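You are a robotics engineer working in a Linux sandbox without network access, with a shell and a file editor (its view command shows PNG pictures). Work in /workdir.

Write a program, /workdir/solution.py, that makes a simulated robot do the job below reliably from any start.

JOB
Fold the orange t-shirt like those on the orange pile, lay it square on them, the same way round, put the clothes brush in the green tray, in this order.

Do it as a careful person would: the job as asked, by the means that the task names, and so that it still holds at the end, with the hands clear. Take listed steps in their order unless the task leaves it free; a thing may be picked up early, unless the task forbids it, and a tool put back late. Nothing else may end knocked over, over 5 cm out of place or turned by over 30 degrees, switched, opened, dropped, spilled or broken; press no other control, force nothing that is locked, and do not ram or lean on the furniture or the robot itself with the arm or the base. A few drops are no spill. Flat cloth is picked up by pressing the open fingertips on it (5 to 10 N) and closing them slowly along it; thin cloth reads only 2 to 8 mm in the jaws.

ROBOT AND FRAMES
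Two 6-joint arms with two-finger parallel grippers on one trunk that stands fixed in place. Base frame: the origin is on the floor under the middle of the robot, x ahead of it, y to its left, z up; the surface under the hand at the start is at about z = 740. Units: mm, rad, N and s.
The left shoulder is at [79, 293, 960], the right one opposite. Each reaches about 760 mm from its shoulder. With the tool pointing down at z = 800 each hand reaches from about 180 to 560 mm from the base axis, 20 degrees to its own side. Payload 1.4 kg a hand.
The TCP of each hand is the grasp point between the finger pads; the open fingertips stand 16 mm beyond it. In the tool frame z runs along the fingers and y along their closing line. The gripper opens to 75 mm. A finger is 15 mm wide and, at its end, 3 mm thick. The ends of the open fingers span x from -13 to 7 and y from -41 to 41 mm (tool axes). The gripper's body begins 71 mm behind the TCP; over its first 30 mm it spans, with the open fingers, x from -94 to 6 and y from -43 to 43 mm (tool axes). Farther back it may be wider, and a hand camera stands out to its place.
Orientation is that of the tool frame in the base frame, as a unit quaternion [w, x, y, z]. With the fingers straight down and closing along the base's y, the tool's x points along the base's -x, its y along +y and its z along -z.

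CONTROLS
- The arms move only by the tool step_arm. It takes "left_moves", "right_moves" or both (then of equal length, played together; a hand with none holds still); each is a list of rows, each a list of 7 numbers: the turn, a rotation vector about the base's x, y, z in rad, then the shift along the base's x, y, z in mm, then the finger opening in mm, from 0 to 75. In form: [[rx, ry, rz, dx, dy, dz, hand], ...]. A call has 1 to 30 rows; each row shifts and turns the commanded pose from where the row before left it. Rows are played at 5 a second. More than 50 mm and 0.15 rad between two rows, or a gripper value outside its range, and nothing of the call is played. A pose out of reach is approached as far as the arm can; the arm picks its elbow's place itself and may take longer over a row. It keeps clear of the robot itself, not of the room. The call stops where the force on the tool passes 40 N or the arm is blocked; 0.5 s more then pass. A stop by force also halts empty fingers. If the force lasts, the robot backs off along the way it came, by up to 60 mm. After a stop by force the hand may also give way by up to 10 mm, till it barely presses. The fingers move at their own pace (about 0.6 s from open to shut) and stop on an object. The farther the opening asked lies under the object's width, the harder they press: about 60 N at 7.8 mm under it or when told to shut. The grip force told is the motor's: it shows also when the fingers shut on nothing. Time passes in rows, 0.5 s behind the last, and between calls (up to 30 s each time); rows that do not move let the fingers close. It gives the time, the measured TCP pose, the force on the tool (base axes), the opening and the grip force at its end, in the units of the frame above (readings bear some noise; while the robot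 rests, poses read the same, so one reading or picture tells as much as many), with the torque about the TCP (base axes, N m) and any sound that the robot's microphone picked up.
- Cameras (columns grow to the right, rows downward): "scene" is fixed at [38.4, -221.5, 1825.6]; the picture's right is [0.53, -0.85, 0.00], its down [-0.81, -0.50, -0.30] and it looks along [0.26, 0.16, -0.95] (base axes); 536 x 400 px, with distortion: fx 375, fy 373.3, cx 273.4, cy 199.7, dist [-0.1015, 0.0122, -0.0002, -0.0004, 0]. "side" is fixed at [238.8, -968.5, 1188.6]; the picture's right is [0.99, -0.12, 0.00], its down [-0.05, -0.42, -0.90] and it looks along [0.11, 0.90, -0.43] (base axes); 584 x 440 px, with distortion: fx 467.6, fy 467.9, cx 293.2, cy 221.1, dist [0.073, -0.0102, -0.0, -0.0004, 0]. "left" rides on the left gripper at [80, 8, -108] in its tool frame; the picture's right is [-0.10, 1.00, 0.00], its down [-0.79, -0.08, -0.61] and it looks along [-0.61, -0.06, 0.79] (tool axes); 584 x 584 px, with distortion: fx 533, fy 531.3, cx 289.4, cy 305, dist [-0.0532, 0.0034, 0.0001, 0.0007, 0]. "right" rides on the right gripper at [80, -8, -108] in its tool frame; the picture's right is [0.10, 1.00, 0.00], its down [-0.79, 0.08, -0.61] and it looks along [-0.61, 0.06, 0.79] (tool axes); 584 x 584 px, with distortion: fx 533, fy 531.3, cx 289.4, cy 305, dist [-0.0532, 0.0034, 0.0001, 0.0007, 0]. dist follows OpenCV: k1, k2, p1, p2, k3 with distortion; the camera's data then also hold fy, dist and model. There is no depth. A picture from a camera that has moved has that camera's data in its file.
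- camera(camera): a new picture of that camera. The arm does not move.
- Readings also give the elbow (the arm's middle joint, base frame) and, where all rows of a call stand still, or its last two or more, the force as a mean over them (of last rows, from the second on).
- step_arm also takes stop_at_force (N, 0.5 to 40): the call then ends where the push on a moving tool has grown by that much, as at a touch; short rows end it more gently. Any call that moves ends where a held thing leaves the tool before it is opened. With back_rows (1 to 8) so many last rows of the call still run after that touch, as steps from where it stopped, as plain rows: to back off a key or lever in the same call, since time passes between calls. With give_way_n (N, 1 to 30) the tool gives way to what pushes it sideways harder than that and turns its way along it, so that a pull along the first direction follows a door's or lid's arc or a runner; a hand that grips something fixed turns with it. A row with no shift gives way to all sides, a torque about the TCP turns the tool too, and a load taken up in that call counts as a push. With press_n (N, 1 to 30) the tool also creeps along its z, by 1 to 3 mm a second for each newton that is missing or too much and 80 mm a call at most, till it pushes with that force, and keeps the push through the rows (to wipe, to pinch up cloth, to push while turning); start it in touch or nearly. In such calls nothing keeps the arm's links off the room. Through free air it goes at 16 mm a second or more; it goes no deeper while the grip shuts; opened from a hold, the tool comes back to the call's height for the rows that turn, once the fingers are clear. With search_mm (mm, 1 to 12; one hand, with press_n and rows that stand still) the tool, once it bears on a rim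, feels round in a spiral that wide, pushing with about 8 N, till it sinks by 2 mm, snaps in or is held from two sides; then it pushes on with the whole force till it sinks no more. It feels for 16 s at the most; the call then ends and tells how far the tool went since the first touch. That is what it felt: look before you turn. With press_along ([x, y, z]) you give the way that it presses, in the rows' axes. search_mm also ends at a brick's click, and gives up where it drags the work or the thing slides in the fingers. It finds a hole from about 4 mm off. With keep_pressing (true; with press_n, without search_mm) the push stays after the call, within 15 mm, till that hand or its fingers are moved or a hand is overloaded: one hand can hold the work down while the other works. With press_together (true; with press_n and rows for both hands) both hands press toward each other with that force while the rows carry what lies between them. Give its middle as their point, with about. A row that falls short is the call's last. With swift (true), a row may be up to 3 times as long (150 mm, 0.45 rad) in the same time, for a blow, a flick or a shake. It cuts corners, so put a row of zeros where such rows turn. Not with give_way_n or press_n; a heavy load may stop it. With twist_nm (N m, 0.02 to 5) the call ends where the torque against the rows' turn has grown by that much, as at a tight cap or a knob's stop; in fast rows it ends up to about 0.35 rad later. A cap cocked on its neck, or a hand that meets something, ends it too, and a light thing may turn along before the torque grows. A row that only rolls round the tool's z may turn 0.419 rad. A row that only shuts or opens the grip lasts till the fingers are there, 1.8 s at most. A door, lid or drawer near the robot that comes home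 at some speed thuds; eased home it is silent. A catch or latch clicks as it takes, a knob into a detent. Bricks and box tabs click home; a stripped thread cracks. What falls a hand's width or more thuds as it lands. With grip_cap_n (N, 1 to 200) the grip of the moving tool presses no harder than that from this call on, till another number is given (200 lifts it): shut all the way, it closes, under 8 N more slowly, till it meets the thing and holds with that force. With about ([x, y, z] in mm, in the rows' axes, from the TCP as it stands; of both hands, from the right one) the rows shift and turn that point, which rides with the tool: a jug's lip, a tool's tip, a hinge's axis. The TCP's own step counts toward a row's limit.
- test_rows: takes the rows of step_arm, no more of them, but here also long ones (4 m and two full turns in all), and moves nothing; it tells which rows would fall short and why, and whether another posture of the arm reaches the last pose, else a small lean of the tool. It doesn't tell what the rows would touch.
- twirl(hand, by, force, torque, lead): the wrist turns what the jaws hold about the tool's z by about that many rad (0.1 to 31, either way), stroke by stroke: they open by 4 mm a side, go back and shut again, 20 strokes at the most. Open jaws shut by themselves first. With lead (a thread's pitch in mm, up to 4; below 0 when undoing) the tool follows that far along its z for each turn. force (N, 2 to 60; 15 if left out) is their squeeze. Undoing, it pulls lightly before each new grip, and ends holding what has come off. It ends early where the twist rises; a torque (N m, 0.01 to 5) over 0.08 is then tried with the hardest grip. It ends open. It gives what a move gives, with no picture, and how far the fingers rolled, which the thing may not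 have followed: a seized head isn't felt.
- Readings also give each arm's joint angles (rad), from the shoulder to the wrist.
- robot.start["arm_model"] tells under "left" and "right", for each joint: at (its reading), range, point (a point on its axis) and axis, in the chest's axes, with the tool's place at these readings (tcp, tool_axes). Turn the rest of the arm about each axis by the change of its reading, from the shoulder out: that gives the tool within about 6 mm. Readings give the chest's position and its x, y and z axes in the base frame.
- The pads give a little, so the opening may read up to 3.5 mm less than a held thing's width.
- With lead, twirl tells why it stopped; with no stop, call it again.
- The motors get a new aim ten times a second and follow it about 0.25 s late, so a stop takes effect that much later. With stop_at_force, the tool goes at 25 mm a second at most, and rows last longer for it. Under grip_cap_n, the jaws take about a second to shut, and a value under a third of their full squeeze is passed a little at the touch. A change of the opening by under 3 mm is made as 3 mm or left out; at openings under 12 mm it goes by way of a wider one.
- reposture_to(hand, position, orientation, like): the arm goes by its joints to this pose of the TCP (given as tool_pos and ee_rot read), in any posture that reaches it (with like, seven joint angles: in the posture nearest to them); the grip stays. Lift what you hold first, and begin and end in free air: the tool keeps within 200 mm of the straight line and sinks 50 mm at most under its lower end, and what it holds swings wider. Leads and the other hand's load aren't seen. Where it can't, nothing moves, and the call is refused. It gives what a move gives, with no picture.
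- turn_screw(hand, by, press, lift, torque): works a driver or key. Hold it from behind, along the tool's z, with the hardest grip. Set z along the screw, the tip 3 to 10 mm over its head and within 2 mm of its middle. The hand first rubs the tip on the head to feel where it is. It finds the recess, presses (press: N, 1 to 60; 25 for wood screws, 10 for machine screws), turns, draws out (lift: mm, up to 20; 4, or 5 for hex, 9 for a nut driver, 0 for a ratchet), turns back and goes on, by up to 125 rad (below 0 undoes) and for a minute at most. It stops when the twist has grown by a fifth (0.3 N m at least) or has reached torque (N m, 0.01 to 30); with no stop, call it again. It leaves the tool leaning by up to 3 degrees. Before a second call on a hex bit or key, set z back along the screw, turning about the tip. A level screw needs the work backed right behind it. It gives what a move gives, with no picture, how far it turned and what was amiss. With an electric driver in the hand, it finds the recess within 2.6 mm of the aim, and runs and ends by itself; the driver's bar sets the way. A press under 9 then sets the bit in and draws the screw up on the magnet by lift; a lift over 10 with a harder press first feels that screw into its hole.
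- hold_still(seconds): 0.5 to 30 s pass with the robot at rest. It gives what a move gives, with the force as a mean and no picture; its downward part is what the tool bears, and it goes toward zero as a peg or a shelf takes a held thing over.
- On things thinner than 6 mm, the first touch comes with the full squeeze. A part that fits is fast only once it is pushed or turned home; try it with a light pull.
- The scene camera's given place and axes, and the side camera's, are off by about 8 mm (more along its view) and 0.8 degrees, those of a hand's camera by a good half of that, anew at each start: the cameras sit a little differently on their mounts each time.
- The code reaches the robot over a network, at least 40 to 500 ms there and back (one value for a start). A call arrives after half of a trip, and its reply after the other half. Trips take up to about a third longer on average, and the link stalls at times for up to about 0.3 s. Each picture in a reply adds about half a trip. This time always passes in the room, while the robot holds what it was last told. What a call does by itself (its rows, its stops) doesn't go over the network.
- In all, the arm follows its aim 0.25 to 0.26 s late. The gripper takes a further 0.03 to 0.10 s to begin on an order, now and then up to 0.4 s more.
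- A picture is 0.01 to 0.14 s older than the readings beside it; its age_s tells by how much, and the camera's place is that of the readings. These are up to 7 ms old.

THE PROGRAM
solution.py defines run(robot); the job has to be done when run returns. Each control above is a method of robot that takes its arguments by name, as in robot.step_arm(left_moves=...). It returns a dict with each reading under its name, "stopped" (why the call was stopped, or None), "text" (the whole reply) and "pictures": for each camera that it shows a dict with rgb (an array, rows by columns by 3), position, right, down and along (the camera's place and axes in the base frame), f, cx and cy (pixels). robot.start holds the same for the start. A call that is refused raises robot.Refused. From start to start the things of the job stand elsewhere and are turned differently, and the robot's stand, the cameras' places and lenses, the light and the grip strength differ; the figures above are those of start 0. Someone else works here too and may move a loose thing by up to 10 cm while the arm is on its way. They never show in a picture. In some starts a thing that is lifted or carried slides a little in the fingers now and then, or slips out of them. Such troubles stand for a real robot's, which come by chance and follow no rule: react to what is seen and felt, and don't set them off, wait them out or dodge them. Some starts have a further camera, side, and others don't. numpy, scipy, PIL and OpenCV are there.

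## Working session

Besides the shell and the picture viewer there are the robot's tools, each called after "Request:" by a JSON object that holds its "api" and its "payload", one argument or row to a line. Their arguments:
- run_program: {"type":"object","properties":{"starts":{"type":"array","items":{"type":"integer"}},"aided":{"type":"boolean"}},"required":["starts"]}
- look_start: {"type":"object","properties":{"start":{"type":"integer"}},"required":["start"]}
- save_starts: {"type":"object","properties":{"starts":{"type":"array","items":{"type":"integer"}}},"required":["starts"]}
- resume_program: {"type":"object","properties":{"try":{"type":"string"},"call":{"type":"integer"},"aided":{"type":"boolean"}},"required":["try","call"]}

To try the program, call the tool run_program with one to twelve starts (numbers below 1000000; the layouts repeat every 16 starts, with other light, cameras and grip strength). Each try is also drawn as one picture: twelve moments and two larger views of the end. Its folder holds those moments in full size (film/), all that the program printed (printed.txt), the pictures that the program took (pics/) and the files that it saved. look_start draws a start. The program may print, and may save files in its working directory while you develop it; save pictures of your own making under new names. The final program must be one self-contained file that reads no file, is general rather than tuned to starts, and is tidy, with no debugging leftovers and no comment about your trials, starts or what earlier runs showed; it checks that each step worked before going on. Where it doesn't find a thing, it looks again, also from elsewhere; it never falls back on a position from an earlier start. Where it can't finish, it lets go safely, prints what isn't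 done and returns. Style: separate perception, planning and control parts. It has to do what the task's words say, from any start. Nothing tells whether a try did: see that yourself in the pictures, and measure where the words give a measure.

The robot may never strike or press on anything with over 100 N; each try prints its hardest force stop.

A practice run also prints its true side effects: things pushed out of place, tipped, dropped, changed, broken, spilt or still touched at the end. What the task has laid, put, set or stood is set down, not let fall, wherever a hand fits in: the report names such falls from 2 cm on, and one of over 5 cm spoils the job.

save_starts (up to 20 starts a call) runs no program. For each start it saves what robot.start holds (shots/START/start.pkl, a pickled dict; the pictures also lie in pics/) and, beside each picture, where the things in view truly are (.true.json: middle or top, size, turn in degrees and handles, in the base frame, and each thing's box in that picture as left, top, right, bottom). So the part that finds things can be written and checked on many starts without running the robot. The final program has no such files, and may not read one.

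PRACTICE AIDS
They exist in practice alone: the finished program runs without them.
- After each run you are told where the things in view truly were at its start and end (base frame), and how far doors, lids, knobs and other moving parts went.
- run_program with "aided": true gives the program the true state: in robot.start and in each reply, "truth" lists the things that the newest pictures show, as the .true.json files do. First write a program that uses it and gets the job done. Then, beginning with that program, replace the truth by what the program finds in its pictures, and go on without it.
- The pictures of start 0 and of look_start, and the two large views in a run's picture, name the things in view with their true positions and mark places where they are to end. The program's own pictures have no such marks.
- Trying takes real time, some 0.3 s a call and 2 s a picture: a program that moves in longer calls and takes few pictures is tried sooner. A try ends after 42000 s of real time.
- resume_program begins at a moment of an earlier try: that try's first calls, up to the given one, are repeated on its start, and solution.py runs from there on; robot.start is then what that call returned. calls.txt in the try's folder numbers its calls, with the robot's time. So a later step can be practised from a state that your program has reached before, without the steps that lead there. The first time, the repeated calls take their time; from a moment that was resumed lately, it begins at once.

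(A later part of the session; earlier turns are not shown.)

View /workdir/tmp/a.png

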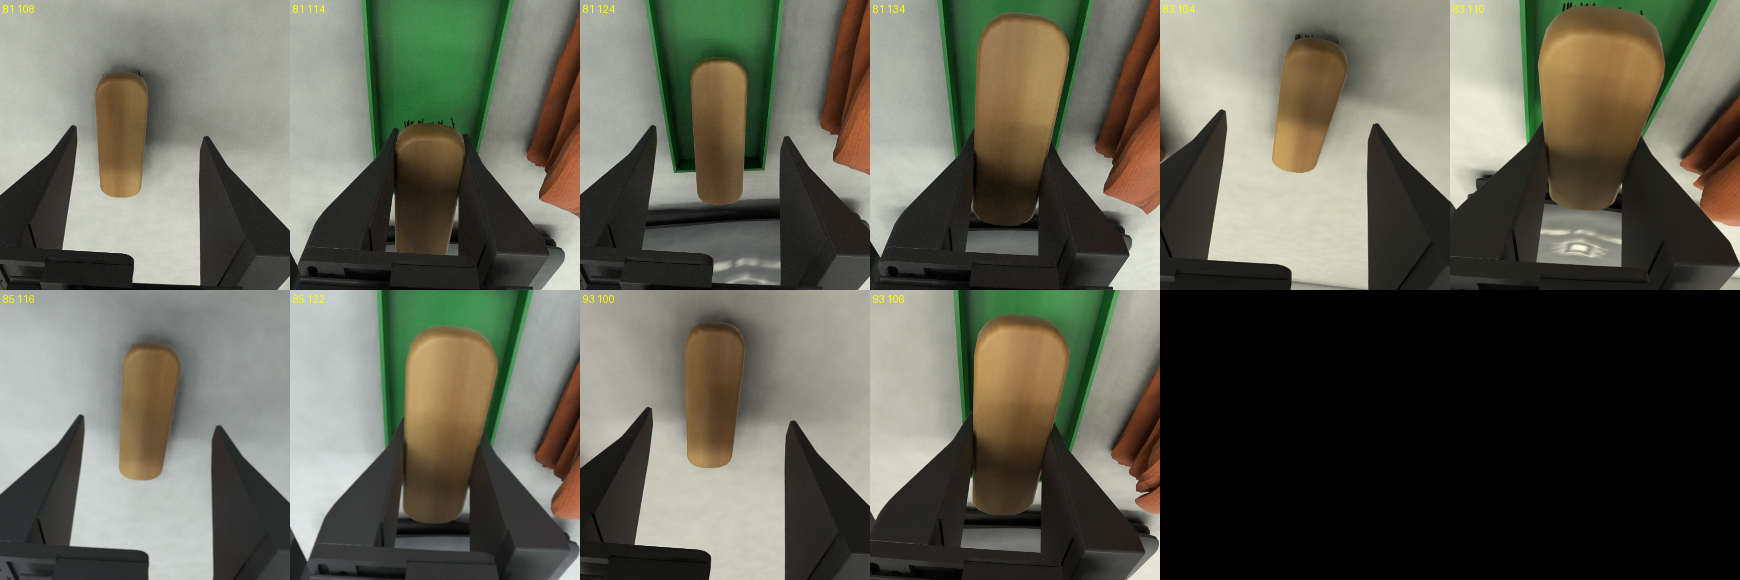

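```bash
cd /workdir && wc -l src/*.py && cat src/0_head.py src/1_perception.py
```

```text
   88 src/0_head.py
  304 src/1_perception.py
  350 src/2_planning.py
  146 src/3_control.py
  302 src/4_job.py
 1190 total
"""Fold the orange t-shirt, lay it on the orange pile, put the clothes brush in the green tray.

The shirt stays print up throughout. It is slid round until it lies crosswise, both sides are
folded under, the strip is slid on until its collar points away, and it is lifted by its middle
line, which halves it, and laid on the pile. Units: mm, rad, N; base frame.
"""
import contextlib
import itertools
import math
from dataclasses import dataclass, replace
from functools import cached_property, partial

import cv2
import numpy as np
from scipy import ndimage
from scipy.optimize import least_squares
from scipy.spatial.distance import cdist
from scipy.spatial.transform import Rotation

SIDES = ("left", "right")
SIGN = {"left": 1, "right": -1}
TABLE = 740.0
CLOTH = TABLE + 2.0
UP = np.array([0.0, 0.0, 1.0])
FINGERTIP = 16.0
OPEN = 75.0
rad = math.radians


class Trouble(Exception):
    """A step that cannot be finished."""


def wrap(angle, period=2 * math.pi):
    return (angle + period / 2) % period - period / 2


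def direction(angle):
    return np.array([math.cos(angle), math.sin(angle), 0.0])


@dataclass(frozen=True)
class Patch:
    """A rectangle on a level plane; a garment's heading points to its collar."""
    x: float
    y: float
    heading: float
    length: float
    width: float
    z: float = CLOTH

    @property
    def centre(self):
        return np.array([self.x, self.y, self.z])

    @property
    def along(self):
        return direction(self.heading)

    @property
    def across(self):
        return direction(self.heading + math.pi / 2)

    def at(self, along, across, up=0.0):
        return self.centre + along * self.along + across * self.across + up * UP

    def local(self, points):
        return (np.asarray(points)[..., :2] - self.centre[:2]) @ np.array([self.along[:2], self.across[:2]]).T

    def distance(self, points):
        return np.linalg.norm(np.maximum(abs(self.local(points)) - [self.length / 2, self.width / 2], 0), axis=-1)

    def holds(self, points, margin=0.0):
        return self.distance(points) <= margin

    def corners(self):
        return np.array([self.at(a * self.length / 2, b * self.width / 2) for a in (-1, 1) for b in (-1, 1)])

    def moved(self, along=0.0, across=0.0, turn=0.0, **changes):
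        x, y, _ = self.at(along, across)
        return replace(self, x=x, y=y, heading=self.heading + turn, **changes)

    def shifted(self, by):
        return replace(self, x=self.x + by[0], y=self.y + by[1])

    def toward(self, other, share):
        x, y, z = self.centre + (other.centre - self.centre) * share
        return replace(self, x=x, y=y, z=z, heading=self.heading + wrap(other.heading - self.heading) * share)
# ---------------------------------------------------------------------------- perception

WORKSPACE = Patch(520.0, 0.0, 0.0, 720.0, 1500.0)
FIRST_LOOK = Patch(480.0, 0.0, 0.0, 450.0, 700.0)
SEAM_STEP = 1.5
PACKET = 14.0       # thickness of a folded shirt at its collar
BRUSH_HEIGHT = 28.0
TRAY_FLOOR = TABLE + 4.0
TRAY_RIM = TABLE + 14.0
TIP_CORNERS = np.array([[7.0, -39.0, FINGERTIP], [7.0, 39.0, FINGERTIP]])


class View:
    """A picture with its camera; shift corrects the camera's given place."""

    def __init__(self, picture, shift=0.0):
        self.rgb = np.asarray(picture["rgb"], np.float32)
        self.position = np.array(picture["position"], float) + shift
        self.axes = np.array([picture["right"], picture["down"], picture["along"]], float)
        self.focal = np.array([picture["f"], picture.get("fy", picture["f"])], float)
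        self.middle = np.array([picture["cx"], picture["cy"]], float)
        self.distortion = picture.get("dist", [0.0] * 5)

    def project(self, points):
        x, y, depth = np.moveaxis((points - self.position) @ self.axes.T, -1, 0)
        x, y = np.clip([x, y] / np.maximum(depth, 1e-3), -1.3, 1.3)
        k1, k2, p1, p2, k3 = self.distortion
        r2 = x * x + y * y
        gain = 1 + r2 * (k1 + r2 * (k2 + r2 * k3))
        u = x * gain + 2 * p1 * x * y + p2 * (r2 + 2 * x * x)
        v = y * gain + 2 * p2 * x * y + p1 * (r2 + 2 * y * y)
        return np.stack([u, v], -1) * self.focal + self.middle


class Plan:
    """What a view shows of a patch, as if seen from straight above, with the white set neutral."""

    def __init__(self, view, patch, step):
        self.step = step
        along, across = np.meshgrid(*[np.arange(-round(size / 2 / step), round(size / 2 / step) + 1) * step
                                      for size in (patch.length, patch.width)], indexing="ij")
        self.points = patch.centre + along[..., None] * patch.along + across[..., None] * patch.across
        pixels = view.project(self.points).astype(np.float32)
        self.seen = ((pixels >= 0) & (pixels <= np.array(view.rgb.shape[1::-1]) - 1)).all(-1)
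        rgb = cv2.remap(cv2.GaussianBlur(view.rgb, (0, 0), 0.6), pixels[..., 0], pixels[..., 1], cv2.INTER_LINEAR)
        floor = rgb.min(-1) * self.seen
        white = np.median(rgb[floor >= np.percentile(floor, 88)], axis=0)
        self.red, self.green, self.blue = np.moveaxis(rgb / np.maximum(white, 1.0), -1, 0) * self.seen
        self.warmth = (self.red - self.blue) / np.maximum(self.red, 0.05)
        self.hue = (self.green - self.blue) / np.maximum(self.red - self.blue, 0.01)

    def orange(self):
        mask = (self.warmth > 0.33) & (self.hue < 0.43) & (self.red > 0.3)
        return ndimage.binary_fill_holes(ndimage.binary_closing(mask))

    def wooden(self):
        return (self.warmth > 0.28) & (self.hue > 0.42) & (self.hue < 0.8) & (self.red > 0.42)

    def greenish(self):
        return (self.green - np.maximum(self.red, self.blue) > 0.18 * self.green) & (self.green > 0.2)

    def paleness(self):
        return np.clip(self.blue / np.maximum(self.red, 0.05), 0, 1).astype(np.float32)

    def depth(self, mask):
        return cv2.distanceTransform(mask.astype(np.uint8), cv2.DIST_L2, cv2.DIST_MASK_PRECISE) * self.step

    def blobs(self, mask, least_area):
        """The connected parts of a mask, the largest first."""
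        labels, _ = ndimage.label(mask)
        areas = np.bincount(labels.ravel())[1:] * self.step ** 2
        return [labels == i + 1 for i in np.argsort(-areas) if areas[i] >= least_area]


def around(patch, margin, **changes):
    return replace(patch, length=patch.length + 2 * margin, width=patch.width + 2 * margin, **changes)


def enclosing(points):
    """The smallest rectangle round some points of a level plane."""
    (x, y), (first, second), angle = cv2.minAreaRect(points[:, :2].astype(np.float32))
    heading = wrap(rad(angle + (90 if second > first else 0)), math.pi)
    return Patch(x, y, heading, max(first, second), min(first, second), points[0, 2])


def edges(points, patch, stations):
    """The right and the left edge of a shape at some stations along a patch."""
    along, across = patch.local(points).T
    slices = [across[abs(along - station) < 4] for station in stations]
    return np.array([(part.min(), part.max()) if len(part) else (np.nan, np.nan) for part in slices]).T


def straight_line(stations, values):
    """Slope and offset of a line through the values, unmoved by a few strays."""
    known = np.isfinite(values)
    if known.sum() < len(values) / 2:
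        return 0.0, 0.0
    return least_squares(lambda line: np.polyval(line, stations[known]) - values[known], [0.0, 0.0],
                         loss="soft_l1", f_scale=1.5).x


def square_up(points, patch):
    """Lay a patch on a shape's middle line, from end to end, as wide as its hem half."""
    for _ in range(3):
        low, high = np.percentile(patch.local(points)[:, 0], [0.2, 99.9])
        patch = patch.moved(along=(low + high) / 2, length=high - low)
        stations = np.linspace(-0.45, 0.38, 40) * patch.length
        right, left = edges(points, patch, stations)
        slope, offset = straight_line(stations, (left + right) / 2)
        patch = patch.moved(across=offset, turn=math.atan(slope), width=np.nanmedian((left - right)[stations < 0]))
    return patch


def align_to_side(points, patch):
    """Lay a flat shirt's patch on a shirt of which only the hem and the left side are unfolded."""
    stations = np.linspace(-0.45, 0.0, 25) * patch.length
    for _ in range(3):
        slope, offset = straight_line(stations, edges(points, patch, stations)[1])
        patch = patch.moved(across=offset - patch.width / 2, turn=math.atan(slope))
    return patch.moved(along=np.percentile(patch.local(points)[:, 0], 0.2) + patch.length / 2)


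def mirror_axis(plan, mask):
    """The heading of a flat shirt: along its axis of symmetry, toward the wider end."""
    points = plan.points[mask][::7, :2]
    centre = points.mean(0)
    hull = set(map(tuple, np.round(points / 12).astype(int)))

    def match(angle):
        normal = direction(angle + math.pi / 2)[:2]
        mirrored = points - 2 * np.outer((points - centre) @ normal, normal)
        return sum(cell in hull for cell in map(tuple, np.round(mirrored / 12).astype(int)))

    patch = Patch(*centre, max(np.radians(np.arange(0, 180, 3)), key=match), 0.0, 0.0)
    along, across = patch.local(points).T
    return patch if np.average(along, weights=across ** 4) > 0 else patch.moved(turn=-math.pi)


def find_garments(view):
    """The flat shirt and, roughly, the orange pile."""
    plan = Plan(view, WORKSPACE, 2.5)
    orange = plan.orange()
    cores = plan.blobs(plan.depth(orange) > 60, 400)
    if len(cores) < 2:
        return None
    pile = around(enclosing(plan.points[cores[1]]), 60)
    rest = next(blob for blob in plan.blobs(orange & ~pile.holds(plan.points, 6), 400) if blob[cores[0]].any())
    return square_up(plan.points[rest], mirror_axis(plan, rest)), pile


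def garment_points(view, guess, pile):
    """The points of the garment that lies about where guess is."""
    plan = Plan(view, around(guess, 230), 2.0)
    blobs = plan.blobs(plan.orange() & ~pile.holds(plan.points, 14), 20000)
    return plan.points[blobs[0]] if blobs else None


def find_print(view, patch):
    """The middle of the boldest part of the print on a garment."""
    plan = Plan(view, around(patch, 60), 2.0)
    inside = (plan.depth(plan.orange()) > 25) & patch.holds(plan.points)
    if not inside.any():
        return None
    pale = (plan.paleness() - np.median(plan.paleness()[inside])) * inside
    boldness = cv2.GaussianBlur(pale, (0, 0), 18 / plan.step)
    return plan.points.reshape(-1, 3)[boldness.argmax()]


def find_pile(view, guess):
    """The top of the pile that lies about where guess is; its print lies toward the folded end."""
    plan = Plan(view, around(guess, 160), 1.5)
    orange = plan.orange()
    depth = plan.depth(orange)
    cores = [core for core in plan.blobs(depth > 60, 400) if enclosing(plan.points[core]).length < 150]
    if not cores:
        return None
    core = min(cores, key=lambda blob: np.linalg.norm(plan.points[blob].mean(0) - guess.centre))
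    top = orange & around(enclosing(plan.points[core]), 64).holds(plan.points)
    points = plan.points[top]
    inside = top & (depth > 12)
    ink = np.maximum(plan.paleness()[inside] - np.median(plan.paleness()[inside]) - 0.12, 0)
    if ink.sum() == 0:
        return None
    middle = np.average(plan.points[inside], axis=0, weights=ink)
    pile = enclosing(points)
    collarward = plan.points[inside].mean(0) - middle
    pile = max((pile.moved(turn=k * math.pi / 2) for k in range(4)), key=lambda patch: patch.along @ collarward)
    for _ in range(2):
        stations = np.linspace(-0.3, 0.2, 20) * pile.length
        slopes = [straight_line(stations, edge)[0] for edge in edges(points, pile, stations)]
        pile = pile.moved(turn=math.atan(np.mean(slopes)))
    low, high = np.percentile(pile.local(points), [0.3, 99.7], axis=0)
    flank = (pile.local(view.position) - pile.local(middle)) * (pile.z - TABLE - 12) / (view.position[2] - pile.z)
    low, high = low - np.minimum(flank, 0), high - np.maximum(flank, 0)
    pile = pile.moved(along=(low[0] + high[0]) / 2, across=pile.local(middle)[1], length=high[0] - low[0],
                      width=high[1] - low[1])
    return replace(pile, heading=wrap(pile.heading))


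def seams(view, patch):
    """The fine shading of the orange cloth in a patch, in steps of SEAM_STEP."""
    plan = Plan(view, patch, SEAM_STEP)
    cloth = (plan.warmth > 0.33) & (plan.hue < 0.43) & (plan.red > 0.2)
    cloth = ndimage.binary_erosion(cloth, iterations=2).astype(np.float32)
    shade = np.log(np.maximum(plan.red, 0.05)).astype(np.float32)
    fine, coarse = (cv2.GaussianBlur(shade * cloth, (0, 0), blur) / (cv2.GaussianBlur(cloth, (0, 0), blur) + 1e-4)
                    for blur in (1.0, 4.0))
    return np.clip(fine - coarse, -0.08, 0.08) * cloth


def collar_offset(bare, covered, pile):
    """How far the collar of a shirt laid on the pile lies from that of the pile's top (along, across)."""
    reach = 36
    search = around(pile.moved(along=pile.length / 2 - 38, length=42.0, width=108.0), reach * SEAM_STEP)
    collar = seams(bare, search)[reach:-reach, reach:-reach]
    laid = seams(covered, replace(search, z=pile.z + PACKET))[:-reach // 2]
    best = (0.4, None)
    for degrees in range(-15, 16, 5):
        turn = cv2.getRotationMatrix2D(((collar.shape[1] - 1) / 2, 0.8 * collar.shape[0]), degrees, 1.0)
        scores = cv2.matchTemplate(laid, cv2.warpAffine(collar, turn, collar.shape[::-1]), cv2.TM_CCOEFF_NORMED)
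        if scores.max() > best[0]:
            best = (scores.max(), (np.array(np.unravel_index(scores.argmax(), scores.shape)) - reach) * SEAM_STEP)
    return best[1]


def overhang(view, pile):
    """How far the cloth on the pile reaches out beyond it."""
    plan = Plan(view, around(pile, 160), 2.5)
    blobs = plan.blobs(ndimage.binary_opening(plan.orange(), iterations=2), 20000)
    return pile.distance(plan.points[blobs[0]]).max() if blobs else None


def find_box(plan, mask, lengths, widths, least_share):
    """The largest rectangle of about the given size, on a light ground, that a part of a mask fills enough."""
    light = np.maximum(plan.red, plan.green) > 0.45
    for blob in plan.blobs(ndimage.binary_opening(ndimage.binary_closing(mask, iterations=2), iterations=2), 900):
        box = enclosing(plan.points[blob])
        filled = blob.sum() * plan.step ** 2 > least_share * box.length * box.width
        sized = lengths[0] < box.length < lengths[1] and widths[0] < box.width < widths[1]
        if filled and sized and light[box.holds(plan.points, 50) & ~blob].mean() > 0.55:
            return box
    return None


def find_brush(view, region):
    plan = Plan(view, region, 2.0)
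    return find_box(plan, plan.wooden(), (85, 150), (8, 62), 0.6)


def find_tray(view, region):
    plan = Plan(view, region, 2.0)
    return find_box(plan, plan.greenish(), (135, 230), (60, 125), 0.25)


def tray_offset(view, tray):
    """How far left of its expected place the sides of the tray are seen."""
    plan = Plan(view, around(tray, 40, z=TRAY_RIM), 1.5)
    right, left = edges(plan.points[plan.greenish()], tray, np.linspace(-0.4, 0.4, 17) * tray.length)
    whole = abs(left - right - tray.width) < 12
    return np.median((left + right)[whole]) / 2 if whole.sum() >= 3 else 0.0


def has_moved(before, now, region, colour):
    """Whether a colour shows where it did not before; what the arms hide counts for nothing."""
    earlier, later = Plan(before, region, 2.5), Plan(now, region, 2.5)
    return bool(later.blobs(colour(later) & (earlier.depth(~colour(earlier)) > 6), 300))


def mount_error(picture, tcp, axes):
    """How far a hand camera sits from its given place (tool axes), told by the open fingertips."""
    view = View(picture)
    corners = tcp + TIP_CORNERS @ axes.T
    red = cv2.GaussianBlur(view.rgb[..., 0], (0, 0), 1.0)
    tips = []
    for column, row in np.round(view.project(corners)).astype(int):
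        window = red[row - 60:row + 110, column - 70:column + 70]
        dark, light = np.percentile(window, [3, 75])
        labels, _ = ndimage.label(window < dark + 0.4 * (light - dark))
        rows, columns = np.nonzero(labels == np.bincount(labels[-1], minlength=2)[1:].argmax() + 1)
        if len(rows) < 500 or rows.min() == 0:
            return None
        tips.append([column - 70 + columns[rows <= rows.min() + 4].mean(), row - 60 + rows.min()])
    found = least_squares(lambda error: (view.project(corners - axes @ error) - tips).ravel(), np.zeros(3))
    return found.x if np.linalg.norm(found.x) < 18 and abs(found.fun).max() < 8 else None


def scene_error(scene, close, spot, level):
    """What must be added to the scene camera's places, told by a print that a hand camera sees
    at the touched spot; level is that spot's true height."""
    near = Plan(close, Patch(*spot[:2], 0.0, 100.0, 100.0, spot[2]), 0.5)
    clear = ndimage.binary_erosion(near.red > 0.55 * np.percentile(near.red[near.seen], 70), iterations=6)
    clear = clear.astype(np.float32)
    pale = cv2.GaussianBlur(near.paleness() * clear, (0, 0), 5) / (cv2.GaussianBlur(clear, (0, 0), 5) + 1e-6)
    pale, clear = pale[::2, ::2], clear[::2, ::2]
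    far = Plan(scene, Patch(*spot[:2], 0.0, 200.0, 200.0, level), 1.0).paleness()
    best = (0.6, None)
    for degrees in range(-8, 9, 2):
        turn = cv2.getRotationMatrix2D((50, 50), degrees, 1.0)
        scores = cv2.matchTemplate(far, cv2.warpAffine(pale, turn, pale.shape), cv2.TM_CCOEFF_NORMED,
                                   mask=cv2.warpAffine(clear, turn, pale.shape, flags=cv2.INTER_NEAREST))
        scores = np.nan_to_num(scores, posinf=0, neginf=0)
        if scores.max() > best[0]:
            best = (scores.max(), np.array([*(50 - np.array(np.unravel_index(scores.argmax(), scores.shape))), 0.0]))
    return best[1]
```

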